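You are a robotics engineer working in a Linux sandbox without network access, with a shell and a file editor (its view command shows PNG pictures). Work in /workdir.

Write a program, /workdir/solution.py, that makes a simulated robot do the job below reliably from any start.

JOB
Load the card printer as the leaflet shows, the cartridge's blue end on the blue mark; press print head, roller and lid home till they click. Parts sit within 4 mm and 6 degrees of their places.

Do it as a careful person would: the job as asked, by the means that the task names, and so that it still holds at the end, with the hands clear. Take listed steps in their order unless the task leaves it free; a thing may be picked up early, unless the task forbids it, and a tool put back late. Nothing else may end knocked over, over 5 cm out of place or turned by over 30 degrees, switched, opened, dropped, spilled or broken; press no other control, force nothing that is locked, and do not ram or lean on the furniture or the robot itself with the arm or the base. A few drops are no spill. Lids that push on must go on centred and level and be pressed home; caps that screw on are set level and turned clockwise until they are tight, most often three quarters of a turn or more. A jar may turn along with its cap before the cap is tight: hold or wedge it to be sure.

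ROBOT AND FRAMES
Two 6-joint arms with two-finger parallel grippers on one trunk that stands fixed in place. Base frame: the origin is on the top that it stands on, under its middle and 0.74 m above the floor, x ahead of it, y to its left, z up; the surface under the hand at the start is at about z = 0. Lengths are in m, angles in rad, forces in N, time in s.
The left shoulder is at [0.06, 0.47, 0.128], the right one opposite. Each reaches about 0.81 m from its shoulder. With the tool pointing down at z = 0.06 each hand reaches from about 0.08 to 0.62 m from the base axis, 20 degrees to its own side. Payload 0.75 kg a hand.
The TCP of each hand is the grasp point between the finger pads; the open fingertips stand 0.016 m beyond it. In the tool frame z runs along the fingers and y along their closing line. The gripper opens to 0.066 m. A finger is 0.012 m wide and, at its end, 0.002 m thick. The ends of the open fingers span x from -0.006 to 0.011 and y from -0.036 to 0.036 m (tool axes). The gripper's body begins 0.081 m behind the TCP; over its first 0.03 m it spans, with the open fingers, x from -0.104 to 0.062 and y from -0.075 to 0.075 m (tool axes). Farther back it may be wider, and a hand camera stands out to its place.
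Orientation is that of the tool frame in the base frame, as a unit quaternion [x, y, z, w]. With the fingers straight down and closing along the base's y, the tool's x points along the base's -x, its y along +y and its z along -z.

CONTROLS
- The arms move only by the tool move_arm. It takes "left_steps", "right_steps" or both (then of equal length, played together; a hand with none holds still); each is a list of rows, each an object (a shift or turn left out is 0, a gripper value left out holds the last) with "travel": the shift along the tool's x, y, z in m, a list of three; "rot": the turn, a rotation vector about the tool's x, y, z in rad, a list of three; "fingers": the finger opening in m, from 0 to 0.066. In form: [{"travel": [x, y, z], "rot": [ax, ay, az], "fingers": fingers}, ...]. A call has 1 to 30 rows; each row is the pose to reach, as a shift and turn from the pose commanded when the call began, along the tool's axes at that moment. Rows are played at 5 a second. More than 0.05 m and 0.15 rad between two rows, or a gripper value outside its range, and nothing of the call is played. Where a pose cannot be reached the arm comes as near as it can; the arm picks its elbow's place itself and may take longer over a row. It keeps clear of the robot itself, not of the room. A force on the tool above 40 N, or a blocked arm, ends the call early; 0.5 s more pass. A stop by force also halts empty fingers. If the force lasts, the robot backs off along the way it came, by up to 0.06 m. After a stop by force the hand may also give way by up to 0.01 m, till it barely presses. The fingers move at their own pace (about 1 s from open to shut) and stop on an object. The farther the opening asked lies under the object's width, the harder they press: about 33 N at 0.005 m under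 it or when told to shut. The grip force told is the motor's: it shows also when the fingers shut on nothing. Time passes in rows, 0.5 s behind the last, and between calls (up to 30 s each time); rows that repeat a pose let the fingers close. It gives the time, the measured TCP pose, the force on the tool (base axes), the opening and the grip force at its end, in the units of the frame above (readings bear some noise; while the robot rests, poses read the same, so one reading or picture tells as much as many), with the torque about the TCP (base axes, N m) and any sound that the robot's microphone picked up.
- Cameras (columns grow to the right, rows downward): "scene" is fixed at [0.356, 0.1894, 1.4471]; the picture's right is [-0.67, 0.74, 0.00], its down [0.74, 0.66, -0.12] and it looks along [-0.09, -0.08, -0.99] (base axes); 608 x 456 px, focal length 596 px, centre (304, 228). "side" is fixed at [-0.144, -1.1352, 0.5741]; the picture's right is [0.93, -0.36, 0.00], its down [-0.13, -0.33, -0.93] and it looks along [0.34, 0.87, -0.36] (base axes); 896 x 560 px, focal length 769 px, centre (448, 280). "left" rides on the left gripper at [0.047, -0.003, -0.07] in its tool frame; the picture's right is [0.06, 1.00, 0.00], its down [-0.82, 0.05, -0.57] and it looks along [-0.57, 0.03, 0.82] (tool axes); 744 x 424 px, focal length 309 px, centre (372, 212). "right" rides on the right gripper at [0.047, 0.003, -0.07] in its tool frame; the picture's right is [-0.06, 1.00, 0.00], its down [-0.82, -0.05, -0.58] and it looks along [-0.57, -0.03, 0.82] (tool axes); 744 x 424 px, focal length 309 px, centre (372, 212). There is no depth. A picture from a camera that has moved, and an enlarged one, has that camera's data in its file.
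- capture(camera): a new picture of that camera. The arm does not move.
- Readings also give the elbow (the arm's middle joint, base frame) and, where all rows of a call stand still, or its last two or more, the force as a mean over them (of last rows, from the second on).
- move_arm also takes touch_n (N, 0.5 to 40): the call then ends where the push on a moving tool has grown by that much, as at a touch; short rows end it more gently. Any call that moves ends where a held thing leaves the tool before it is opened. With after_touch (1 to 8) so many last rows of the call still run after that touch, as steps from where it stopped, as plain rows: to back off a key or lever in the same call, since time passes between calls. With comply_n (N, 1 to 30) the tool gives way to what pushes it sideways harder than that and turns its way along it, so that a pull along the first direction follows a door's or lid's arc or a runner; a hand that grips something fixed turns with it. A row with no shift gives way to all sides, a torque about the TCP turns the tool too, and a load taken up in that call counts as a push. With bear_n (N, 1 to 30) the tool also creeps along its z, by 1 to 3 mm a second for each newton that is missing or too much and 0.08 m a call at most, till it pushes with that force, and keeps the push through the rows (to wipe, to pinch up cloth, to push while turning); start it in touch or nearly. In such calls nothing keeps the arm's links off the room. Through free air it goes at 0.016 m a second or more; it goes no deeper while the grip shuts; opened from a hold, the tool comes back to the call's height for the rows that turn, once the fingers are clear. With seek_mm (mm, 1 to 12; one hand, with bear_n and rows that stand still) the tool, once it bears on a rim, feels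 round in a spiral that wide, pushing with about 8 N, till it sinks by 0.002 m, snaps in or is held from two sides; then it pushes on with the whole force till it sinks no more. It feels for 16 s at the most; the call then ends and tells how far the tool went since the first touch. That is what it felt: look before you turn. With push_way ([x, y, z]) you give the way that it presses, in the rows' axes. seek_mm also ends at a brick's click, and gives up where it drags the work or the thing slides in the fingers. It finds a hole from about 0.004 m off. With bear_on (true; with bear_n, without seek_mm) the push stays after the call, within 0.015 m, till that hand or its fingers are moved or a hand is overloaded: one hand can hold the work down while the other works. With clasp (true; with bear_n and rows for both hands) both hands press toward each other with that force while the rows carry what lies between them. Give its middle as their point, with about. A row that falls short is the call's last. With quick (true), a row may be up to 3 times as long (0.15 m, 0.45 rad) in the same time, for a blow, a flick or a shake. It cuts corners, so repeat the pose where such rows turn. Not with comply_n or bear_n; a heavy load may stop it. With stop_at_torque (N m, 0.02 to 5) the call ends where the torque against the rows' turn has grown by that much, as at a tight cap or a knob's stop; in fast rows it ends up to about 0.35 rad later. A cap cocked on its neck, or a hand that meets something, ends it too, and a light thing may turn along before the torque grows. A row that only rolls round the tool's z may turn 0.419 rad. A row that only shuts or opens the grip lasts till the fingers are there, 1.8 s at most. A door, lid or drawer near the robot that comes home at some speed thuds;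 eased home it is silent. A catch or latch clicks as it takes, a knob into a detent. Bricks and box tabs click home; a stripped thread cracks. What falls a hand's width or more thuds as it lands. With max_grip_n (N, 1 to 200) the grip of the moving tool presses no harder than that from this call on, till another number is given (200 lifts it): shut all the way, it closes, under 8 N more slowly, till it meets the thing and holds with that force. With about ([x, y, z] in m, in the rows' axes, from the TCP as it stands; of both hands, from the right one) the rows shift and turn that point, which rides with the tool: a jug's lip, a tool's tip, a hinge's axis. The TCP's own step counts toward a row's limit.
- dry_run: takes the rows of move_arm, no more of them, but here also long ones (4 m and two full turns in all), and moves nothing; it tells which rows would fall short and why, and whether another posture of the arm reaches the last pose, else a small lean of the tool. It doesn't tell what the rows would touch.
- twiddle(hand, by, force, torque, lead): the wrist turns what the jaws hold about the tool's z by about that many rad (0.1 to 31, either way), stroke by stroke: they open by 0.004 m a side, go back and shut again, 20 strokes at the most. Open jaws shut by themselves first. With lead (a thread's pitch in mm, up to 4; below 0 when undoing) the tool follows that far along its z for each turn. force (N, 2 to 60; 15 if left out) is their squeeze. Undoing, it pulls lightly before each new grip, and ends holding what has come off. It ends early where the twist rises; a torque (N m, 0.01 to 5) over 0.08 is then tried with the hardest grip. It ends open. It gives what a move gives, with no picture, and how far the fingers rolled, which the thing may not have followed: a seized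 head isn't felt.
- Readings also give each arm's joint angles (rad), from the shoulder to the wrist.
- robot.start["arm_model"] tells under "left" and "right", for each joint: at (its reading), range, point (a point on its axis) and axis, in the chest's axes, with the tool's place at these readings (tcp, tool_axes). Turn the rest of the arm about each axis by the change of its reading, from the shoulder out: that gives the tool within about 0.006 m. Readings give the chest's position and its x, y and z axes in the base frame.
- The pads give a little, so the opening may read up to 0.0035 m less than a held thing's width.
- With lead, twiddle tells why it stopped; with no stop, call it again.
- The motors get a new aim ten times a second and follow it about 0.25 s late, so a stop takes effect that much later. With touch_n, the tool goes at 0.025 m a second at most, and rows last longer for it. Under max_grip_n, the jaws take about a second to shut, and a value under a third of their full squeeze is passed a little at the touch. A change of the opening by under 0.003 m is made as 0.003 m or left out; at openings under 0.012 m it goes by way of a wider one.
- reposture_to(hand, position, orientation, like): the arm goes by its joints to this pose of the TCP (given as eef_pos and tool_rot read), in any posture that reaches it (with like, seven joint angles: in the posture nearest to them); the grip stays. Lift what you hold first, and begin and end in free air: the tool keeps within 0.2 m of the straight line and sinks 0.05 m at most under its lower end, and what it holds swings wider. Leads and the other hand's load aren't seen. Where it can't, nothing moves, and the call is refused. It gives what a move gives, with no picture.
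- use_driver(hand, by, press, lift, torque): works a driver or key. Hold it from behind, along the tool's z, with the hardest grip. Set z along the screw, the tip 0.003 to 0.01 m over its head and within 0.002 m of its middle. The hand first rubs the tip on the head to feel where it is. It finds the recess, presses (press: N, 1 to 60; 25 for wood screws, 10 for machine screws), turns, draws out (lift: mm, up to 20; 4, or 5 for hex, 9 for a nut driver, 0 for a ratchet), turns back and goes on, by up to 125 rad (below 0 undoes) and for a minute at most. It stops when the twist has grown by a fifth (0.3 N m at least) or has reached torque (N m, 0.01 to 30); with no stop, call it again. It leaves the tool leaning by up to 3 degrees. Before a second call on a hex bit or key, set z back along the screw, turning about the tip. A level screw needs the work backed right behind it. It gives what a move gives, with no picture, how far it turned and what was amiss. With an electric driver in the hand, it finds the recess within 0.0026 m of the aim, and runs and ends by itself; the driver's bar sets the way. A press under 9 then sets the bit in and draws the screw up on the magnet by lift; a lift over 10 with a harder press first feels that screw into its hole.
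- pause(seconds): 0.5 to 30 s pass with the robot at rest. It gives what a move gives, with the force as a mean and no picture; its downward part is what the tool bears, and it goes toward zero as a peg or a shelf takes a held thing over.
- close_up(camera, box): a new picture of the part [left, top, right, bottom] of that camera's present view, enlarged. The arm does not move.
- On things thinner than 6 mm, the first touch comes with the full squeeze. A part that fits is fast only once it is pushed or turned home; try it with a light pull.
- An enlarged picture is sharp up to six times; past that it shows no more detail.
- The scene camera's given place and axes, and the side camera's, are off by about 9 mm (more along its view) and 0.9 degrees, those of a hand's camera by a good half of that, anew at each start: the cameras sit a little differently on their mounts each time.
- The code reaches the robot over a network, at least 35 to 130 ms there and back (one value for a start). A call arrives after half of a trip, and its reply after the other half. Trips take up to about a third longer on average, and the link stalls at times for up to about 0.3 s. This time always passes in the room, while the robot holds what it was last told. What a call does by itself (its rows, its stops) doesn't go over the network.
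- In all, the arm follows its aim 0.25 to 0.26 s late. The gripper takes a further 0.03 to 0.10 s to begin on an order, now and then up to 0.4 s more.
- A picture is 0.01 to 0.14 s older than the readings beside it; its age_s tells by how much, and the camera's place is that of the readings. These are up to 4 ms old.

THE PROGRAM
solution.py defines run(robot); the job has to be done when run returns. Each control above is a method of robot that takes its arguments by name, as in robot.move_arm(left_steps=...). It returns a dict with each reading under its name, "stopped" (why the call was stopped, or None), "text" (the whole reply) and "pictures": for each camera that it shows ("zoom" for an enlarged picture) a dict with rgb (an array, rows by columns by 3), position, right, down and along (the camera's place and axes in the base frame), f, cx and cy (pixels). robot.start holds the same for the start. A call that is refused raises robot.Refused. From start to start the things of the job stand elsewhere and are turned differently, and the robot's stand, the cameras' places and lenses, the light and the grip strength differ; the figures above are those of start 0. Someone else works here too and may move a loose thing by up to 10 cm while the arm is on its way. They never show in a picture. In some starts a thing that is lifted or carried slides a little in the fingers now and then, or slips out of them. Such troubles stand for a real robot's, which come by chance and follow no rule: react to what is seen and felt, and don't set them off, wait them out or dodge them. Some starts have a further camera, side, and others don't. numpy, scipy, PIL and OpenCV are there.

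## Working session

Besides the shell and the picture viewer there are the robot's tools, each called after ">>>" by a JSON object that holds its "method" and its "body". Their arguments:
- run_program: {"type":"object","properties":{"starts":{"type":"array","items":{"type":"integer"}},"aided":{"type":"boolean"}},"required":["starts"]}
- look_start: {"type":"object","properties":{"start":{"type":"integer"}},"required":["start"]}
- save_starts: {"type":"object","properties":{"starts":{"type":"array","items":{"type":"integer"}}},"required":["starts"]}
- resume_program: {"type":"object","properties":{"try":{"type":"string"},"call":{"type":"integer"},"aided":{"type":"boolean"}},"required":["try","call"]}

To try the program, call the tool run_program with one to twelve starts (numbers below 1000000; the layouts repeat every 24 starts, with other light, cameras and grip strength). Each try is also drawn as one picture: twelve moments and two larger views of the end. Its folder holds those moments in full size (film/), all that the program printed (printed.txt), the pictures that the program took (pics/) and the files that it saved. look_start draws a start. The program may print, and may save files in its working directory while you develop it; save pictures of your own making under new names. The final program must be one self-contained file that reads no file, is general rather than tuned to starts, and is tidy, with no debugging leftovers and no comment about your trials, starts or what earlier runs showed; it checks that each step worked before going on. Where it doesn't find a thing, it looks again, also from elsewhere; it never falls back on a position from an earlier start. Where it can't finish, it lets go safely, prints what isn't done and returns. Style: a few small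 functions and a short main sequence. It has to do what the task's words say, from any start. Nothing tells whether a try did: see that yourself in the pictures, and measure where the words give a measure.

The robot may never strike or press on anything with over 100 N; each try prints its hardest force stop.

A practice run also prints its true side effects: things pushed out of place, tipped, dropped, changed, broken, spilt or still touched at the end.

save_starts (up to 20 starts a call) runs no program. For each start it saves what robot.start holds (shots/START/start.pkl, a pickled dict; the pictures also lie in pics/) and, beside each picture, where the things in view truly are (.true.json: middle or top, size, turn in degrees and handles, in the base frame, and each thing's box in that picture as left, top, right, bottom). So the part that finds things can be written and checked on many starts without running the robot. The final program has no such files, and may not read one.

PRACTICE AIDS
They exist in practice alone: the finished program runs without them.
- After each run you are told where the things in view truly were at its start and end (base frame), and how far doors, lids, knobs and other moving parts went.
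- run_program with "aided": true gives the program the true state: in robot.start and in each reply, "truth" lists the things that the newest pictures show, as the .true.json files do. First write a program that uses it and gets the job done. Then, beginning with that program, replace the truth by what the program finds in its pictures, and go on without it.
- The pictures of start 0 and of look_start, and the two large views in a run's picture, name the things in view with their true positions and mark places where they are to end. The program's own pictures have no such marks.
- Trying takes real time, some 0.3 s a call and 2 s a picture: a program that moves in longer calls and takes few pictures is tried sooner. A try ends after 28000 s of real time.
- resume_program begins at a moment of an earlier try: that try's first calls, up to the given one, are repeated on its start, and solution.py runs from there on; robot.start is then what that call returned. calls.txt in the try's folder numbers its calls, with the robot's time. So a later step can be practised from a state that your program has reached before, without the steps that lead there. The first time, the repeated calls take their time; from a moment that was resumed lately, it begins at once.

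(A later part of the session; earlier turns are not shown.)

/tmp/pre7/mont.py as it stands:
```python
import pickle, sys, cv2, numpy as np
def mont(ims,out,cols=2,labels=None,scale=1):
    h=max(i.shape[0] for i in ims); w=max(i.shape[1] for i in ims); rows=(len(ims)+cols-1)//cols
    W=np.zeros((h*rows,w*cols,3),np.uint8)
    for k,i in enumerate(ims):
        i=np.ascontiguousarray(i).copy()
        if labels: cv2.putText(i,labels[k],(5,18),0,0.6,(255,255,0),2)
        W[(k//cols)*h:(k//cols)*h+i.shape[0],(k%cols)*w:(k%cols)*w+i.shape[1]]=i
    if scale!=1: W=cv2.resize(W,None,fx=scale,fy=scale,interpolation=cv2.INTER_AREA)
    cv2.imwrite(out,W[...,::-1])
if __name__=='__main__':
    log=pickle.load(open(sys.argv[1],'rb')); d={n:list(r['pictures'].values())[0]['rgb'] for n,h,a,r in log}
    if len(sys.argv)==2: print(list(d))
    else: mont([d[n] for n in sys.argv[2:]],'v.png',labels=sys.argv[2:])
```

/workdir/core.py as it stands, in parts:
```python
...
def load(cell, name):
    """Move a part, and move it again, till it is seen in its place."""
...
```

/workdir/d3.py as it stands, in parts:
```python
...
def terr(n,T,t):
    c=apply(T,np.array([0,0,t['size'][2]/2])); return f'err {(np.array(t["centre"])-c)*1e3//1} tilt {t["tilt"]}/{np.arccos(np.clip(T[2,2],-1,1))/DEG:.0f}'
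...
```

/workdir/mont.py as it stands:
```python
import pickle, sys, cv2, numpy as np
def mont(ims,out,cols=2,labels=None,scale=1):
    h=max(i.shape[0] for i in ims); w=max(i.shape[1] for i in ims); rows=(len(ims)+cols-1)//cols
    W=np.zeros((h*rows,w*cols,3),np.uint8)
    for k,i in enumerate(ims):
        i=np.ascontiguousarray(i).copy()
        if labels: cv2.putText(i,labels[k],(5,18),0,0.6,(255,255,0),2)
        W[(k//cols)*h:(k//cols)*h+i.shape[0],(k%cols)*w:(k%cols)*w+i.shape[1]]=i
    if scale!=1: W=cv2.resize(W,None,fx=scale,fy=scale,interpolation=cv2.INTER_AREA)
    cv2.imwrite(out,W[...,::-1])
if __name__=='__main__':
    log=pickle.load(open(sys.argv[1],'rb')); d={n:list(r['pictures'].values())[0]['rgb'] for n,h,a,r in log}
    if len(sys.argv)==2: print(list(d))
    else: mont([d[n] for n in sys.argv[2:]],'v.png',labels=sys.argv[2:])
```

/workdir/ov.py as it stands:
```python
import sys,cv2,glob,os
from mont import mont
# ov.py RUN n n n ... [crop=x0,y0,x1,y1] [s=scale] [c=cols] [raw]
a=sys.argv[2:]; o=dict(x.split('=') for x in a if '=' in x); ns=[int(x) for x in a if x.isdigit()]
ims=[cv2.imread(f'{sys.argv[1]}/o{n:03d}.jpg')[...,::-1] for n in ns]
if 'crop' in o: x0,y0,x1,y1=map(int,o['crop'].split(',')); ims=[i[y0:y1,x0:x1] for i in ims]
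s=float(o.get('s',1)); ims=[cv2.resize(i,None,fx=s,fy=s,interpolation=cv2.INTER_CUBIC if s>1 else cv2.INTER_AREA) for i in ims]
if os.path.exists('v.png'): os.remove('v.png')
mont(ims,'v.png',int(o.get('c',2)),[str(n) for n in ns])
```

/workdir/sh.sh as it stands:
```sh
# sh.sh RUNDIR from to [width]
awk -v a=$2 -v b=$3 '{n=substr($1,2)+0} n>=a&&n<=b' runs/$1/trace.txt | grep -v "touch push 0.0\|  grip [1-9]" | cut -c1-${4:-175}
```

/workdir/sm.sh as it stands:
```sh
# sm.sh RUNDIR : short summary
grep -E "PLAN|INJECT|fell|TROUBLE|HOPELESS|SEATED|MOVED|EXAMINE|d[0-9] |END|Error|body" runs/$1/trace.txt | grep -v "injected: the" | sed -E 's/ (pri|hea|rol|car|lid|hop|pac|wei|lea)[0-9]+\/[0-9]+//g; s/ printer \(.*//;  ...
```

View /workdir/v.png

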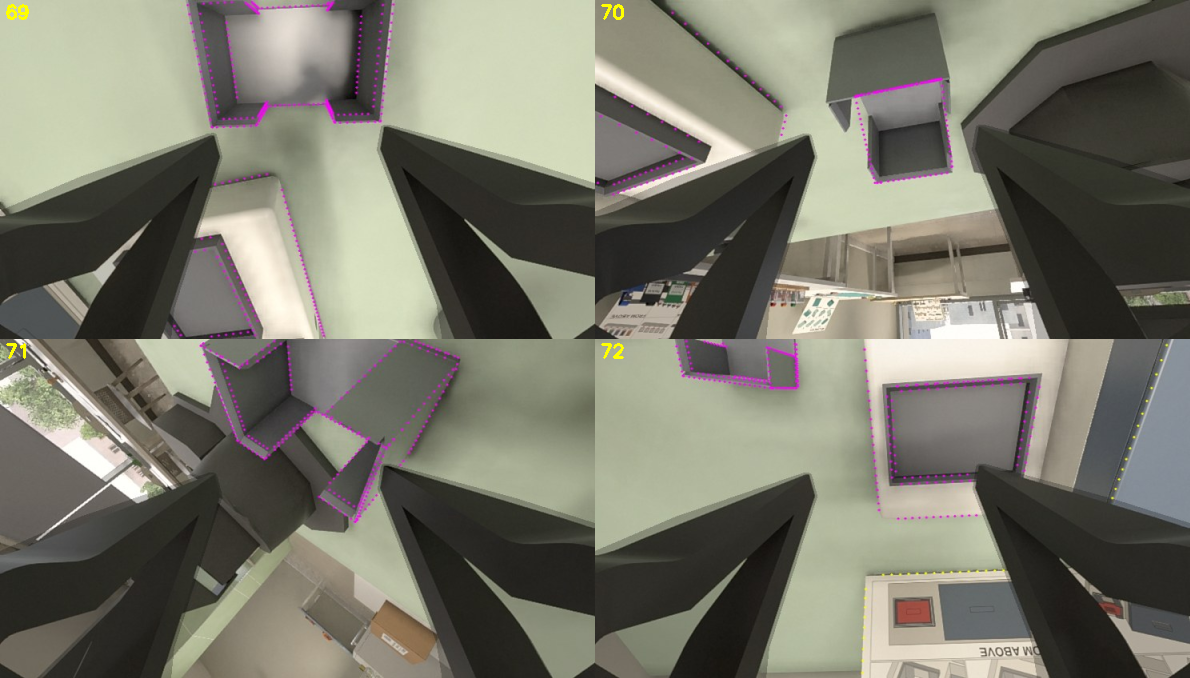

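>>> {"method": "run_program", "body": {"starts": [36,37,38,39,40,41], "aided": true}}

```text
start 36: the program ran to its end; ended at 1183 s after 375 calls; force stops 0; side effects: none; picture: runs/034_start36/film.png
truly, at the start (base frame, m): ribbon cartridge middle [0.329, 0.296, 0.031], turned 166.0 degrees; card hopper middle [0.178, -0.229, 0.028], turned 36.0 degrees; blank card pack middle [0.152, 0.044, 0.015], turned 149.0 degrees; card weight middle [0.568, 0.328, 0.017], turned -153.0 degrees; print head middle [0.47, 0.191, 0.012], turned -10.0 degrees; cleaning roller middle [0.244, 0.496, 0.01], turned 148.0 degrees; printer lid middle [0.362, -0.442, 0.028], turned -31.0 degrees; card printer middle [0.355, -0.015, 0.053], turned -90.0 degrees; card printer leaflet middle [0.613, -0.037, 0.133], turned -87.0 degrees
truly, at the end (base frame, m): ribbon cartridge middle [0.354, 0.07, 0.091], turned -90.0 degrees; card hopper middle [0.354, -0.125, 0.088], turned -90.0 degrees; blank card pack middle [0.354, -0.125, 0.1], turned 90.0 degrees; card weight middle [0.568, 0.328, 0.017], turned -153.0 degrees; print head middle [0.355, 0.07, 0.075], turned 90.0 degrees; cleaning roller middle [0.355, -0.018, 0.082], turned 90.0 degrees; printer lid middle [0.355, 0.05, 0.126], turned -90.0 degrees; card printer middle [0.355, -0.015, 0.053], turned -90.0 degrees

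           ~^^^^^^^^
  File "/workdir/core.py", line 809, in follow
    if self.play(orders[i:i + 26], **options):
       ~~~~~~~~~^^^^^^^^^^^^^^^^^^^^^^^^^^^^^
  File "/workdir/core.py", line 827, in play
    self.reply = self.robot.move_arm(**{self.hand + '_steps': rows}, **options)
                 ~~~~~~~~~~~~~~~~~~~^^^^^^^^^^^^^^^^^^^^^^^^^^^^^^^^^^^^^^^^^^^
  File "/workdir/wrap.py", line 19, in f
    if time.time()-T0>CFG.get('cap',1500) and n=='move_arm': raise TimeoutError('cap')
                                                             ^^^^^^^^^^^^^^^^^^^^^^^^^
TimeoutError: cap

start 37: the program ran to its end; ended at 1139 s after 333 calls; force stops 0; side effects: none; picture: runs/034_start37/film.png
truly, at the start (base frame, m): ribbon cartridge middle [0.398, 0.322, 0.031], turned 139.0 degrees; card hopper middle [0.159, -0.2, 0.028], turned -43.0 degrees; blank card pack middle [0.03, 0.14, 0.015], turned -114.0 degrees; card weight middle [0.251, 0.456, 0.017], turned -97.0 degrees; print head middle [0.19, 0.021, 0.012], turned 171.0 degrees; cleaning roller middle [0.137, 0.15, 0.01], turned -12.0 degrees; printer lid middle [0.362, -0.375, 0.028], turned 109.0 degrees; card printer middle [0.305, -0.015, 0.053], turned -90.0 degrees; card printer leaflet middle [0.56, 0.006, 0.133], turned -85.0 degrees
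truly, at the end (base frame, m): ribbon cartridge middle [0.305, 0.071, 0.091], turned -90.0 degrees; card hopper middle [0.303, -0.125, 0.093], turned 90.0 degrees; blank card pack middle [0.03, 0.14, 0.015], turned -114.0 degrees; card weight middle [0.251, 0.456, 0.017], turned -97.0 degrees; print head middle [0.305, 0.07, 0.075], turned -90.0 degrees; cleaning roller middle [0.305, -0.018, 0.082], turned 90.0 degrees; printer lid middle [0.305, 0.05, 0.126], turned -90.0 degrees; card printer middle [0.305, -0.015, 0.053], turned -90.0 degrees; card printer leaflet middle [0.56, 0.006, 0.133], turned -85.0 degrees

           ~^^^^^^^^
  File "/workdir/core.py", line 809, in follow
    if self.play(orders[i:i + 26], **options):
       ~~~~~~~~~^^^^^^^^^^^^^^^^^^^^^^^^^^^^^
  File "/workdir/core.py", line 827, in play
    self.reply = self.robot.move_arm(**{self.hand + '_steps': rows}, **options)
                 ~~~~~~~~~~~~~~~~~~~^^^^^^^^^^^^^^^^^^^^^^^^^^^^^^^^^^^^^^^^^^^
  File "/workdir/wrap.py", line 19, in f
    if time.time()-T0>CFG.get('cap',1500) and n=='move_arm': raise TimeoutError('cap')
                                                             ^^^^^^^^^^^^^^^^^^^^^^^^^
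TimeoutError: cap

start 38: the program ran to its end; ended at 1341 s after 465 calls; force stops 0; side effects: none; picture: runs/034_start38/film.png
truly, at the start (base frame, m): ribbon cartridge middle [0.362, 0.231, 0.031], turned -17.0 degrees; card hopper middle [0.193, -0.12, 0.028], turned -27.0 degrees; blank card pack middle [0.093, 0.312, 0.015], turned -180.0 degrees; card weight middle [0.351, 0.358, 0.017], turned -139.0 degrees; print head middle [0.509, 0.302, 0.012], turned -128.0 degrees; cleaning roller middle [0.15, 0.14, 0.01], turned -166.0 degrees; printer lid middle [0.593, -0.418, 0.028], turned 116.0 degrees; card printer middle [0.355, -0.065, 0.053], turned -90.0 degrees; card printer leaflet middle [0.619, -0.026, 0.133], turned -93.0 degrees
truly, at the end (base frame, m): ribbon cartridge middle [0.354, 0.02, 0.091], turned -90.0 degrees; card hopper middle [0.355, -0.175, 0.088], turned 90.0 degrees; blank card pack middle [0.35, -0.175, 0.091], turned 91.0 degrees; card weight middle [0.349, -0.17, 0.135], turned -90.0 degrees; cleaning roller middle [0.355, -0.068, 0.082], turned 90.0 degrees; printer lid middle [0.355, 0.0, 0.126], turned -90.0 degrees; card printer middle [0.355, -0.065, 0.053], turned -90.0 degrees; card printer leaflet middle [0.619, -0.026, 0.133], turned -93.0 degrees

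           ~^^^^^^^^
  File "/workdir/core.py", line 809, in follow
    if self.play(orders[i:i + 26], **options):
       ~~~~~~~~~^^^^^^^^^^^^^^^^^^^^^^^^^^^^^
  File "/workdir/core.py", line 827, in play
    self.reply = self.robot.move_arm(**{self.hand + '_steps': rows}, **options)
                 ~~~~~~~~~~~~~~~~~~~^^^^^^^^^^^^^^^^^^^^^^^^^^^^^^^^^^^^^^^^^^^
  File "/workdir/wrap.py", line 19, in f
    if time.time()-T0>CFG.get('cap',1500) and n=='move_arm': raise TimeoutError('cap')
                                                             ^^^^^^^^^^^^^^^^^^^^^^^^^
TimeoutError: cap

start 39: the program ran to its end; ended at 1146 s after 361 calls; force stops 0; side effects: none; picture: runs/034_start39/film.png
truly, at the start (base frame, m): ribbon cartridge middle [0.236, 0.31, 0.031], turned 54.0 degrees; card hopper middle [0.065, -0.251, 0.028], turned 121.0 degrees; blank card pack middle [0.206, 0.053, 0.015], turned -142.0 degrees; card weight middle [0.469, 0.193, 0.017], turned 104.0 degrees; print head middle [0.489, -0.053, 0.012], turned -154.0 degrees; cleaning roller middle [0.293, 0.177, 0.01], turned -111.0 degrees; printer lid middle [0.537, -0.42, 0.028], turned 0.0 degrees; card printer middle [0.355, -0.065, 0.053], turned -90.0 degrees; card printer leaflet middle [0.631, -0.064, 0.133], turned -91.0 degrees
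truly, at the end (base frame, m): ribbon cartridge middle [0.355, 0.02, 0.091], turned -90.0 degrees; card hopper middle [0.35, -0.17, 0.098], turned -90.0 degrees; blank card pack middle [0.206, 0.053, 0.015], turned -142.0 degrees; card weight middle [0.469, 0.193, 0.017], turned 104.0 degrees; print head middle [0.355, 0.02, 0.075], turned -90.0 degrees; cleaning roller middle [0.355, -0.068, 0.082], turned -91.0 degrees; printer lid middle [0.355, 0.0, 0.126], turned -90.0 degrees; card printer middle [0.355, -0.065, 0.053], turned -90.0 degrees; card printer leaflet middle [0.631, -0.064, 0.133], turned -91.0 degrees

  File "/workdir/core.py", line 838, in grip
    self.play([self.aim] * 3, fingers=opening, **options)
    ~~~~~~~~~^^^^^^^^^^^^^^^^^^^^^^^^^^^^^^^^^^^^^^^^^^^^
  File "/workdir/core.py", line 827, in play
    self.reply = self.robot.move_arm(**{self.hand + '_steps': rows}, **options)
                 ~~~~~~~~~~~~~~~~~~~^^^^^^^^^^^^^^^^^^^^^^^^^^^^^^^^^^^^^^^^^^^
  File "/workdir/wrap.py", line 19, in f
    if time.time()-T0>CFG.get('cap',1500) and n=='move_arm': raise TimeoutError('cap')
                                                             ^^^^^^^^^^^^^^^^^^^^^^^^^
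TimeoutError: cap

start 40: the program ran to its end; ended at 1038 s after 313 calls; force stops 0; side effects: prn hopper is still touched; picture: runs/034_start40/film.png
truly, at the start (base frame, m): ribbon cartridge middle [0.458, 0.186, 0.031], turned -178.0 degrees; card hopper middle [0.161, -0.089, 0.028], turned -54.0 degrees; blank card pack middle [0.188, 0.364, 0.015], turned -177.0 degrees; card weight middle [0.38, 0.312, 0.017], turned -61.0 degrees; print head middle [0.152, 0.065, 0.012], turned 79.0 degrees; cleaning roller middle [0.259, 0.23, 0.01], turned -83.0 degrees; printer lid middle [0.462, -0.405, 0.028], turned 36.0 degrees; card printer middle [0.355, -0.065, 0.053], turned -90.0 degrees; card printer leaflet middle [0.634, -0.06, 0.133], turned -90.0 degrees
truly, at the end (base frame, m): ribbon cartridge middle [0.355, 0.02, 0.091], turned -90.0 degrees; card hopper middle [0.161, -0.089, 0.028], turned -54.0 degrees; blank card pack middle [0.188, 0.364, 0.015], turned -177.0 degrees; card weight middle [0.38, 0.312, 0.017], turned -61.0 degrees; print head middle [0.355, 0.02, 0.075], turned 90.0 degrees; cleaning roller middle [0.355, -0.068, 0.082], turned 90.0 degrees; printer lid middle [0.355, 0.0, 0.126], turned -90.0 degrees; card printer middle [0.355, -0.065, 0.053], turned -90.0 degrees; card printer leaflet middle [0.634, -0.06, 0.133], turned -90.0 degrees

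  File "/workdir/core.py", line 838, in grip
    self.play([self.aim] * 3, fingers=opening, **options)
    ~~~~~~~~~^^^^^^^^^^^^^^^^^^^^^^^^^^^^^^^^^^^^^^^^^^^^
  File "/workdir/core.py", line 827, in play
    self.reply = self.robot.move_arm(**{self.hand + '_steps': rows}, **options)
                 ~~~~~~~~~~~~~~~~~~~^^^^^^^^^^^^^^^^^^^^^^^^^^^^^^^^^^^^^^^^^^^
  File "/workdir/wrap.py", line 19, in f
    if time.time()-T0>CFG.get('cap',1500) and n=='move_arm': raise TimeoutError('cap')
                                                             ^^^^^^^^^^^^^^^^^^^^^^^^^
TimeoutError: cap

start 41: the program ran to its end; ended at 1066 s after 309 calls; force stops 0; side effects: prn lid is still touched; picture: runs/034_start41/film.png
truly, at the start (base frame, m): ribbon cartridge middle [0.09, 0.196, 0.031], turned -61.0 degrees; card hopper middle [0.296, -0.251, 0.028], turned -18.0 degrees; blank card pack middle [0.411, 0.528, 0.015], turned 45.0 degrees; card weight middle [0.582, 0.37, 0.017], turned 170.0 degrees; print head middle [0.132, 0.044, 0.012], turned -28.0 degrees; cleaning roller middle [0.493, 0.095, 0.01], turned -172.0 degrees; printer lid middle [0.564, -0.304, 0.028], turned -36.0 degrees; card printer middle [0.355, 0.035, 0.053], turned -90.0 degrees; card printer leaflet middle [0.634, 0.04, 0.133], turned -90.0 degrees
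truly, at the end (base frame, m): ribbon cartridge middle [0.355, 0.12, 0.091], turned -89.0 degrees; card hopper middle [0.296, -0.251, 0.028], turned -18.0 degrees; blank card pack middle [0.411, 0.528, 0.015], turned 45.0 degrees; card weight middle [0.582, 0.37, 0.017], turned 170.0 degrees; print head middle [0.355, 0.12, 0.075], turned 90.0 degrees; cleaning roller middle [0.355, 0.032, 0.082], turned -90.0 degrees; printer lid middle [0.166, -0.044, 0.044], turned 89.0 degrees; card printer middle [0.355, 0.035, 0.053], turned -90.0 degrees

           ~^^^^^^^^
  File "/workdir/core.py", line 809, in follow
    if self.play(orders[i:i + 26], **options):
       ~~~~~~~~~^^^^^^^^^^^^^^^^^^^^^^^^^^^^^
  File "/workdir/core.py", line 827, in play
    self.reply = self.robot.move_arm(**{self.hand + '_steps': rows}, **options)
                 ~~~~~~~~~~~~~~~~~~~^^^^^^^^^^^^^^^^^^^^^^^^^^^^^^^^^^^^^^^^^^^
  File "/workdir/wrap.py", line 19, in f
    if time.time()-T0>CFG.get('cap',1500) and n=='move_arm': raise TimeoutError('cap')
                                                             ^^^^^^^^^^^^^^^^^^^^^^^^^
TimeoutError: cap
```

```bash
cd /workdir; uptime; free -m; ps aux --sort=-%cpu | head -5 | cut -c1-150; for s in 36 37 38; do echo == $s; bash sm.sh 034_start$s; grep CONFIRM runs/034_start$s/trace.txt | cut -c1-200; done
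```

```text
 16:20:30 up 14:50,  0 users,  load average: 0.60, 3.09, 4.38
               total        used        free      shared  buff/cache   available
Mem:            3984         387        3138          13         714        3597
Swap:              0           0           0
USER       PID %CPU %MEM    VSZ   RSS TTY      STAT START   TIME COMMAND
root      9271  0.5  0.0      0     0 ?        I    11:56   1:22 [kdamond.0]
root         1  0.4  0.3  67268 14492 ?        S<Ll 01:29   3:38 /process_api --firecracker-init --addr 0.0.0.0:2024 --max-ws-buffer-size 32768 --bloc
root     12406  0.1  0.0      0     0 ?        I    16:16   0:00 [kworker/1:0-mm_percpu_wq]
== 36
[31] PLAN head left 29  lean 0>0 (0.45 0.19) > (0.45 0.44) tilt 90
[54] PLAN head left 28  lean 50>40 (0.45 0.44) > (0.45 0.46) tilt 0
[78] PLAN head left 12  lean 0>0 (0.45 0.46) > seat
[110] SEATED head
[110] PLAN roller left 28  lean 10>10 (0.26 0.48) > (0.39 0.44) tilt 90
[134] PLAN roller left 28  lean 50>40 (0.39 0.44) > (0.39 0.46) tilt 0
[157] PLAN roller left 28  lean 20>20 (0.39 0.46) > seat
[188] SEATED roller
[188] PLAN cartridge left 34  lean 10>10 (0.33 0.29) > seat
[227] SEATED cartridge
[227] PLAN lid right 12  lean 30>30 (0.35 -0.45) > seat
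[261] SEATED lid
[261] PLAN hopper right 3  lean 0>0 (0.17 -0.23) > seat
[282] INJECT aside (-5.6 -1.3)
[298]  look78 scene ?hop40d0 ?hop42d0 ?hop38d0 
[300]  look79 right ?hop38d1 ?hop33d1 ?hop38d1 
[306]  look80 scene ?hop34d2 ?hop40d2 ?hop34d2 ?hop40d2 
[306] PLAN hopper right 3  lean 10>0 (0.34 -0.13) > seat
[311]  look82 right ?hop42d3 ?hop34d3 ?hop42d3 ?hop42d3  err (6 6 -1) tilt 10/10
[337] SEATED hopper
[337] PLAN pack right 54  lean 0>0 (0.15 0.04) > seat
[353] INJECT aside (2.5 8.2)
[369]  look100 scene ?pac35d0 ?pac32d0 ?pac28d0 ?pac39d0 
[371]  look101 left ?pac5d1 ?pac23d1 
[374]  look102 right ?pac21d2 ?pac54d2 ?pac33d2 
[374] PLAN pack right 54  lean 4>30 (0.35 -0.12) > (0.35 -0.38) tilt 0
    if time.time()-T0>CFG.get('cap',1500) and n=='move_arm': raise TimeoutError('cap')
TimeoutError: cap
[375] END real 3061s
[227] CONFIRM cartridge ok 0.76(-1 0 0 -0 -0 0) 0.76(-1 0 0 -0 -0 0) 0.76(-0 1 0 0 -0 0) 0.76(-1 1 0 0 -0 0) true (-1 0 -1) -90.0 0
[293] CONFIRM hopper LOST 0.50(-2 -2 2 -0 2 -0) 0.64(-8 -1 6 0 10 -0) 0.51(-2 -1 3 1 0 -0) 0.64(-8 -1 6 0 10 -0) true (-3 -1 5) -90.0 10
[337] CONFIRM hopper ok 0.66(1 -1 1 -0 -0 -0) 0.66(1 -1 1 -0 -0 -0) 0.66(-0 -0 1 0 -0 -0) 0.66(-0 -0 1 0 -0 -0) true (1 0 -0) -90.0 0
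[363] CONFIRM pack LOST 0.45(-2 2 3 -1 1 -0) 0.54(-2 8 11 12 1 0) 0.44(2 2 1 -1 1 -0) 0.48(-0 9 16 -23 3 0) true (0 0 22) 90.0 34
== 37
[33] PLAN head left 28  lean 30>44 (0.20 0.02) > (0.47 0.48) tilt 16
[35]   MOVED head 31 mm
[36]   MOVED head 25 mm
[37]   MOVED head 43 mm
[39] TROUBLE in pick_up : the head has gone
[48]  look9 scene ?hea60d0 ?hea49d0 ?hea43d0 ?hea37d0 
[52]  look10 left ?hea63d1 ?hea32d1 ?hea24d1  err (-1 -2 0) tilt 108/107
[52] PLAN head left 60  lean 3>20 (0.11 0.05) > (0.23 0.26) tilt 90
[54]  look11 left ?hea69d2  err (-0 -3 0) tilt 108/107
[74] PLAN head left 28  lean 40>50 (0.23 0.26) > (0.53 0.46) tilt 0
[97] PLAN head left 12  lean 0>0 (0.53 0.46) > seat
[133] SEATED head
[133] PLAN roller left 28  lean 0>0 (0.12 0.16) > (0.53 0.44) tilt 90
[158] PLAN roller left 28  lean 40>50 (0.53 0.44) > (0.53 0.46) tilt 0
[182] PLAN roller left 28  lean 10>10 (0.53 0.46) > seat
[216] SEATED roller
[216] PLAN cartridge left 34  lean 0>0 (0.40 0.33) > seat
[249] SEATED cartridge
[249] PLAN lid right 12  lean 20>20 (0.36 -0.37) > seat
[283] SEATED lid
[283] PLAN hopper right 3  lean 0>0 (0.16 -0.20) > seat
[302] INJECT aside (-5.9 -1.8)
[321]  look81 scene ?hop40d0 ?hop32d0 ?hop41d0 ?hop39d0 
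[323]  look82 left ?hop22d1 ?hop11d1 ?hop6d1 ?hop23d1 
[329]  look83 scene ?hop39d2 ?hop30d2 ?hop43d2 ?hop42d2 
[329] NO PLAN hopper
[332]  look84 left ?hop21d3 ?hop17d3 ?hop27d3 ?hop13d3 
    if time.time()-T0>CFG.get('cap',1500) and n=='move_arm': raise TimeoutError('cap')
TimeoutError: cap
[333] END real 3124s
[249] CONFIRM cartridge ok 0.76(-0 1 0 -0 -0 -0) 0.76(-0 1 0 -0 -0 -0) 0.76(-0 1 0 0 -0 -0) 0.76(-0 1 0 0 -0 -0) true (0 1 -1) -90.0 0
[315] CONFIRM hopper LOST 0.49(-2 -2 3 -1 3 0) 0.61(-6 -1 6 -0 10 0) 0.50(-3 -0 5 0 3 0) 0.61(-8 -0 7 0 10 0) true (-2 0 5) 90.0 10
== 38
[31] PLAN head left 28  lean 30>44 (0.53 0.31) > (0.53 0.42) tilt 16
[32]   MOVED head 76 mm
[33]   MOVED head 13 mm
[33]  look7 left hea!17/1 ?hea65d0 ?hea51d0  err (-0 -1 -0) tilt 90/90
[36]  look8 left lid!20/4 ?hea60d1 ?hea41d1 ?hea60d1 ?hea61d1  err (-4 4 0) tilt 90/90
[36] PLAN head left 29  lean 30>30 (0.59 0.25) > (0.47 0.44) tilt 90
[39]  look9 left ?hea69d2  err (-4 4 0) tilt 90/90
[59] PLAN head left 28  lean 50>40 (0.47 0.44) > (0.53 0.44) tilt 0
[83] PLAN head left 28  lean 10>10 (0.53 0.44) > seat
[116] SEATED head
[116] PLAN roller left 28  lean 30>60 (0.17 0.14) > (0.21 0.18) tilt 0
[141] PLAN roller left 28  lean 30>30 (0.21 0.18) > seat
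[174] SEATED roller
[174] PLAN cartridge left 34  lean 20>20 (0.37 0.23) > seat
[212] SEATED cartridge
[212] PLAN lid right 12  lean 20>20 (0.59 -0.42) > seat
[250] SEATED lid
[250] PLAN hopper right 3  lean 0>0 (0.19 -0.12) > seat
[270] INJECT aside (-3.3 8.5)
[288]  look74 scene ?hop48d0 ?hop49d0 ?hop49d0 
[291]  look75 right ?hop50d1 ?hop50d1 ?hop51d1 ?hop51d1  err (-1 3 -1) tilt 7/7
[291] PLAN hopper right 3  lean 7>0 (0.36 -0.17) > seat
[295]  look77 right ?hop53d2 ?hop20d2 ?hop28d2 ?hop53d2  err (-1 4 -0) tilt 7/7
[322] SEATED hopper
[322] PLAN pack left 54  lean 30>30 (0.10 0.31) > (0.17 -0.10) tilt 0
[345] PLAN pack right 54  lean 0>0 (0.17 -0.10) > seat
[365] INJECT aside (9.6 -2.5)
[376] SEATED pack
[376] PLAN weight left 12  lean 0>0 (0.36 0.36) > (0.17 0.02) tilt 0
[400] PLAN weight right 36  lean 0>0 (0.17 0.02) > seat
[444] INJECT aside (-5.5 3.9)
[461]  look126 scene hop!40/0 ?wei88d0 
[464]  look127 right pac!14/2 ?wei83d1  err (-2 3 1) tilt 0/2
[464] PLAN weight right 12  lean 2>0 (0.35 -0.17) > seat
    if time.time()-T0>CFG.get('cap',1500) and n=='move_arm': raise TimeoutError('cap')
TimeoutError: cap
[465] END real 3069s
[212] CONFIRM cartridge ok 0.70(-1 -0 0 0 -0 0) 0.70(0 0 0 1 -0 -0) 0.70(-1 0 -0 1 0 -0) 0.71(-0 0 -0 1 -0 -0) true (-1 -0 -1) -90.0 0
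[283] CONFIRM hopper LOST 0.55(1 6 2 1 -1 1) 0.68(-0 10 6 7 -0 1) 0.59(-1 9 5 3 -0 2) 0.68(-1 10 6 7 -0 1) true (0 7 5) 91.0 7
[322] CONFIRM hopper ok 0.66(1 -2 0 0 -0 0) 0.66(1 -2 0 0 -0 0) 0.66(-1 -2 -0 0 0 -0) 0.66(-1 -2 -0 0 -0 -0) true (0 -1 -0) 90.0 0
[376] CONFIRM pack ok 0.54(4 1 3 -0 1 -0) 0.47(6 -3 16 3 -3 -1) 0.60(1 -1 3 -1 0 1) 0.47(-0 22 -8 -10 -3 -3) true (-6 1 13) 91.0 90
[457] CONFIRM weight LOST 0.39(1 -1 2 0 0 0) 0.74(-7 7 24 -0 -2 -1) 0.48(3 2 8 -2 0 -1) 0.74(-5 6 22 0 0 -0) true (-6 5 25) -90.0 0
```

```bash
cd /workdir && for s in 39 40 41; do echo == $s; bash sm.sh 034_start$s 170 | grep -v "if time\|Timeout"; grep CONFIRM runs/034_start$s/trace.txt | cut -c1-200; done; bash sh.sh 034_start38 358 376; bash sh.sh 034_start36 345 363
```

```text
== 39
[194] SEATED roller
[194] PLAN cartridge left 34  lean 10>10 (0.24 0.31) > seat
[217] INJECT aside (-4.7 -5.2)
[236]  look60 scene hea!23/1 ?car70d0 
[239]  look61 left hea!7/1 rol!28/1 ?car64d1 ?car64d1 ?car64d1  err (-3 -4 -1) tilt 0/1
[239] PLAN cartridge left 34  lean 20>20 (0.35 0.02) > seat
[244]  look63 left pri!37/4 hea!8/4 ?car68d2  err (-3 -3 -1) tilt 0/0
[273] SEATED cartridge
[273] PLAN lid right 12  lean 20>20 (0.54 -0.42) > seat
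[276]   MOVED lid 74 mm
[281] PLAN lid right 12  lean 20>20 (0.48 -0.46) > seat
[315] SEATED lid
[315] PLAN hopper right 3  lean 0>0 (0.07 -0.25) > seat
[336] INJECT aside (-4.6 4.2)
[353]  look93 scene ?hop51d0 ?hop51d0 ?hop52d0 ?hop51d0 
[356]  look94 right ?hop53d1 ?hop53d1 ?hop53d1 ?hop53d1  err (-3 -3 -1) tilt 0/0
[356] PLAN hopper right 3  lean 0>0 (0.35 -0.17) > seat
[360]  look96 right ?hop52d2 ?hop49d2 ?hop28d2 ?hop52d2  err (-3 -3 -1) tilt 0/0
[361] END real 3136s
[233] CONFIRM cartridge LOST 0.71(-5 -5 12 0 -0 0) 0.76(-5 -5 12 -0 -0 0) 0.55(-4 -5 11 1 -1 -0) 0.76(-5 -6 12 -0 -0 -0) true (-5 -6 11) -90.0 0
[273] CONFIRM cartridge ok 0.72(0 0 1 0 0 0) 0.71(0 1 1 -0 -0 0) 0.72(0 1 0 0 -0 0) 0.72(0 1 0 0 -0 0) true (0 -0 -1) -90.0 0
[347] CONFIRM hopper LOST 0.59(-5 6 10 0 -0 -0) 0.63(-5 6 10 0 -0 -0) 0.51(-4 5 2 -0 -0 -0) 0.63(-4 5 11 0 -0 -0) true (-5 5 10) -90.0 0
== 40
[172] SEATED roller
[172] PLAN cartridge left 34  lean 10>10 (0.46 0.18) > seat
[191] INJECT aside (11.3 -2.3)
[210]  look52 scene hea!27/0 ?car60d0 ?car60d0 ?car59d0 ?car63d0 
[212]  look53 left pri!40/0 hea!7/0 rol!19/0 ?car52d1 ?car53d1 ?car52d1 ?car52d1  err (12 254 93) tilt 10/83
[214] PLAN cartridge right 12  lean 43>40 (0.35 -0.20) > (0.07 0.16) tilt 0
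[217]  look55 right ?car21d2 
[223]  look56 scene hea!27/0 ?car52d3 ?car52d3 ?car9d3 
[223] PLAN cartridge left 34  lean 17>10 (0.36 0.02) > seat
[228]  look58 left pri!36/4 hea!19/4 ?car53d4 ?car53d4 ?car53d4 ?car53d4  err (3 2 -1) tilt 10/10
[257] SEATED cartridge
[257] PLAN lid right 12  lean 20>20 (0.46 -0.41) > seat
[299] SEATED lid
[299] PLAN hopper right 3  lean 0>0 (0.16 -0.09) > seat
[313] END real 3001s
[204] CONFIRM cartridge LOST 0.40(2 2 2 2 4 0) 0.70(9 -2 12 -6 8 0) 0.36(-0 1 2 -1 -2 3) 0.70(9 -2 12 -6 8 1) true (14 1 10) -89.0 10
[257] CONFIRM cartridge ok 0.72(-0 1 1 -0 0 -0) 0.72(-0 0 1 -0 -0 -0) 0.72(-0 1 0 0 -0 -0) 0.72(-0 1 0 0 -0 -0) true (0 -0 -1) -90.0 0
== 41
[180] PLAN roller left 28  lean 10>10 (0.17 -0.02) > seat
[215] SEATED roller
[215] PLAN cartridge left 34  lean 0>0 (0.10 0.20) > seat
[232] INJECT aside (-5.2 2.7)
[255]  look62 scene hea!25/2 ?car67d0 ?car67d0 ?car66d0 
[259]  look63 left pri!39/0 hea!13/0 rol!32/0 ?car33d1 ?car40d1 ?car61d1 ?car62d1  err (-6 -3 -2) tilt 3/2
[262] PLAN cartridge left 34  lean 2>0 (0.36 0.13) > seat
[266]  look66 left pri!37/2 hea!17/2 ?car63d2 ?car63d2 ?car63d2 ?car63d2  err (-6 -3 -2) tilt 3/3
[292] SEATED cartridge
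[292] PLAN lid right 12  lean 10>10 (0.57 -0.30) > (0.17 -0.04) tilt 0
[309] END real 3002s
[249] CONFIRM cartridge LOST 0.64(-5 5 12 1 2 0) 0.69(-5 5 12 1 2 0) 0.47(-5 0 6 -1 -1 1) 0.69(-5 4 12 1 2 0) true (-4 5 11) -90.0 3
[292] CONFIRM cartridge ok 0.71(-0 0 1 -0 -0 0) 0.71(-0 0 1 -0 -0 0) 0.71(-0 1 0 0 0 1) 0.71(-0 1 0 0 0 1) true (0 -0 -1) -89.0 0
[358]   grip 0 -> 53.6 18.8N
[359] INSERT
[360]  look95 right H:pac60/0  inhand (-1.5 -0.1 0.3 0.1 -0.7 -0.1) ERR (-3 3 1) tilt 0/0
[363]  look96 right H:pac57/1  inhand (-1.4 -0.0 0.4 -0.0 -0.8 -0.3) off (-0.7 0.6 74.6 -0.2 0.2 0.2) true (0 1 75) 90 0 ERR (-2 5 0) tilt 0/0
[365]  look97 right H:pac53/0  inhand (-1.4 -0.0 0.5 0.0 -0.9 -0.2) off (0.4 -0.0 65.5 -0.0 0.2 -0.1) true (1 0 66) 90 0 ERR (-3 4 0) tilt 0/0
[365] INJECT aside (9.6 -2.5)
[367]   settle (0.1 -0.2 -0.2 -0.1 -0.1 0.3) 2 calls
[368]  look98 right H:pac56/1  inhand (-1.4 -0.0 0.5 -0.0 -1.0 -0.3) off (9.9 -2.7 57.1 -0.2 -0.1 0.3) true (11 -3 58) 90 0 ERR (-2 4 1) tilt 0/0
[368]   line_up -> None off (0.4 -0.2 57.1 -0.2 -0.1 0.3)
[369] LET_GO
[373]  look99 right hop56/1 
[373] DRAW_NEAR
[376]  look100 right lid78/2 hop59/3 lea77/1 
[376] CONFIRM pack ok 0.54(4 1 3 -0 1 -0) 0.47(6 -3 16 3 -3 -1) 0.60(1 -1 3 -1 0 1) 0.47(-0 22 -8 -10 -3 -3) true (-6 1 13) 91.0 90
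[376] SEATED pack t=1104.8
[376] STATE
[376] PLAN weight left 12  lean 0>0 (0.36 0.36) > (0.17 0.02) tilt 0 t=1104.8
[345]   settle (0.6 -0.7 0.7 0.2 -0.2 -0.1) 2 calls
[347]   grip 0 -> 53.6 17.3N
[348] INSERT
[349]  look94 right H:pac68/2  inhand (1.2 0.0 -0.9 -0.0 0.5 -0.0) ERR (4 4 0) tilt 1/1
[351]  look95 right H:pac61/1  inhand (1.2 0.1 -0.7 0.1 0.6 -0.1) off (2.1 -1.2 75.0 0.4 0.2 -0.4) true (2 -1 76) 90 0 ERR (6 7 -0) tilt 0/0
[353]  look96 right H:pac60/1  inhand (1.2 0.0 -0.6 0.0 0.6 -0.1) off (-1.6 2.3 66.4 0.1 -0.2 0.2) true (-2 2 67) 90 0 ERR (5 6 -0) tilt 0/1
[353] INJECT aside (2.5 8.2)
[354]   settle (-0.3 -0.2 -0.8 0.2 -0.0 0.2) 1 calls
[355]  look97 right H:pac60/1  inhand (1.2 0.0 -0.6 0.0 0.5 -0.1) off (1.8 8.1 55.9 0.2 -0.0 0.2) true (2 8 57) 90 0 ERR (6 7 0) tilt 0/0
[355]   line_up -> None off (-0.6 -0.1 55.9 0.2 -0.0 0.2)
[356] LET_GO
[360]  look98 right hop69/1 
[360] DRAW_NEAR
[363]  look99 right lid71/3 hop47/2 
[363] CONFIRM pack LOST 0.45(-2 2 3 -1 1 -0) 0.54(-2 8 11 12 1 0) 0.44(2 2 1 -1 1 -0) 0.48(-0 9 16 -23 3 0) true (0 0 22) 90.0 34
[363] STATE
```

```bash
cd /workdir && export OMP_NUM_THREADS=1 && python3 - <<'E'
from d3 import *
for run,ks in (('034_start40',(52,53,55,56)),('034_start37',(81,82,83,84)),('034_start36',(100,101,102))):
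  for d in pickle.load(open(f'runs/{run}/seen.pkl','rb')):
    if d['k'] in ks: print(run,d['k'],d['name'],np.round(d['spot'],3).tolist(),f"{d['score']:.2f}",terr(d['name'],d['T'],d['true']))
E
python3 ov.py runs/034_start40 53 c=1; cp v.png v1.png; python3 ov.py runs/034_start38 99 100 c=2; cp v.png v2.png;  python3 ov.py runs/034_start37 80 82 c=2; python3 -c "
import cv2
from mont import mont
mont([cv2.imread(f)[...,::-1] for f in ('v1.png','v2.png','v.png')],'v.png',1)"
```

```text
034_start40 52 cartridge [0.387, 0.074, 0.031] 0.60 err [  5. -12. -64.] tilt 10/99
034_start40 52 cartridge [0.39, -0.007, 0.031] 0.60 err [  5. -12. -65.] tilt 10/99
034_start40 52 cartridge [0.291, -0.007, 0.031] 0.59 err [ 3.  2. -2.] tilt 10/10
034_start40 52 cartridge [0.365, 0.018, 0.104] 0.63 err [ -2. -26.  -3.] tilt 10/99
034_start40 53 cartridge [0.306, -0.205, 0.031] 0.52 err [ 15. 172.  60.] tilt 10/90
034_start40 53 cartridge [0.375, -0.193, 0.031] 0.53 err [ 12. 254.  93.] tilt 10/84
034_start40 53 cartridge [0.333, -0.046, 0.031] 0.52 err [ 15. 172.  60.] tilt 10/90
034_start40 53 cartridge [0.37, 0.046, 0.105] 0.52 err [ 15. 174.  60.] tilt 10/90
034_start40 55 cartridge [0.358, -0.233, 0.009] 0.21 err [ 13. 248.  68.] tilt 10/62
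034_start40 56 cartridge [0.387, 0.074, 0.031] 0.52 err [3. 3. 0.] tilt 10/9
034_start40 56 cartridge [0.39, -0.007, 0.031] 0.52 err [2. 2. 0.] tilt 10/8
034_start40 56 cartridge [0.358, -0.233, 0.009] 0.09 err [ 17. 202.  66.] tilt 10/171
034_start37 81 hopper [0.301, 0.142, 0.028] 0.40 err [ -52. -258.   45.] tilt 10/90
034_start37 81 hopper [0.31, 0.022, 0.028] 0.32 err [ -50. -194. -169.] tilt 10/88
034_start37 81 hopper [0.373, 0.112, 0.028] 0.41 err [ -51. -259.   45.] tilt 10/90
034_start37 81 hopper [0.306, -0.124, 0.094] 0.39 err [-3. -1.  2.] tilt 10/170
034_start37 82 hopper [0.556, 0.217, 0.028] 0.22 err [-230. -318.   70.] tilt 10/45
034_start37 82 hopper [0.199, -0.065, 0.028] 0.11 err [ -74. -256.  -21.] tilt 10/85
034_start37 82 hopper [0.223, 0.007, 0.028] 0.06 err [ -95. -250.  -40.] tilt 10/6
034_start37 82 hopper [0.354, 0.133, 0.047] 0.23 err [ -48. -257.   32.] tilt 10/85
034_start37 83 hopper [0.286, 0.142, 0.028] 0.39 err [ -48. -253.   44.] tilt 10/90
034_start37 83 hopper [0.31, 0.022, 0.028] 0.30 err [ -49. -141. -158.] tilt 10/159
034_start37 83 hopper [0.376, 0.043, 0.028] 0.43 err [ -52. -243.   24.] tilt 10/90
034_start37 83 hopper [0.354, 0.133, 0.047] 0.42 err [ -46. -258.   39.] tilt 10/90
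034_start37 84 hopper [0.286, -0.463, 0.028] 0.21 err [ 10. 377.  38.] tilt 10/9
034_start37 84 hopper [0.25, -0.004, 0.028] 0.17 err [  24. -245.  -50.] tilt 10/5
034_start37 84 hopper [0.367, 0.017, 0.028] 0.27 err [ -49. -209.   47.] tilt 10/90
034_start37 84 hopper [0.354, 0.117, 0.068] 0.13 err [ -48. -240.   34.] tilt 10/95
034_start36 100 pack [0.378, -0.025, 0.015] 0.35 err [ -15.  -39. -131.] tilt 34/83
034_start36 100 pack [0.357, 0.014, 0.015] 0.32 err [-26. -43. -72.] tilt 34/88
034_start36 100 pack [0.36, 0.113, 0.015] 0.28 err [ -40. -230.  -24.] tilt 34/5
034_start36 100 pack [0.349, -0.127, 0.09] 0.39 err [-58. -12. -36.] tilt 34/97
034_start36 101 pack [0.651, 0.158, 0.015] 0.05 err [-229. -259.   17.] tilt 34/85
034_start36 101 pack [0.349, -0.127, 0.09] 0.23 err [  -4. -181. -141.] tilt 34/67
034_start36 102 pack [0.606, 0.326, 0.015] 0.21 err [-360. -415.   80.] tilt 34/97
034_start36 102 pack [0.423, -0.073, 0.015] 0.54 err [ 5.  6. -3.] tilt 34/33
034_start36 102 pack [0.486, -0.046, 0.015] 0.33 err [-42. -29.  39.] tilt 34/50
```

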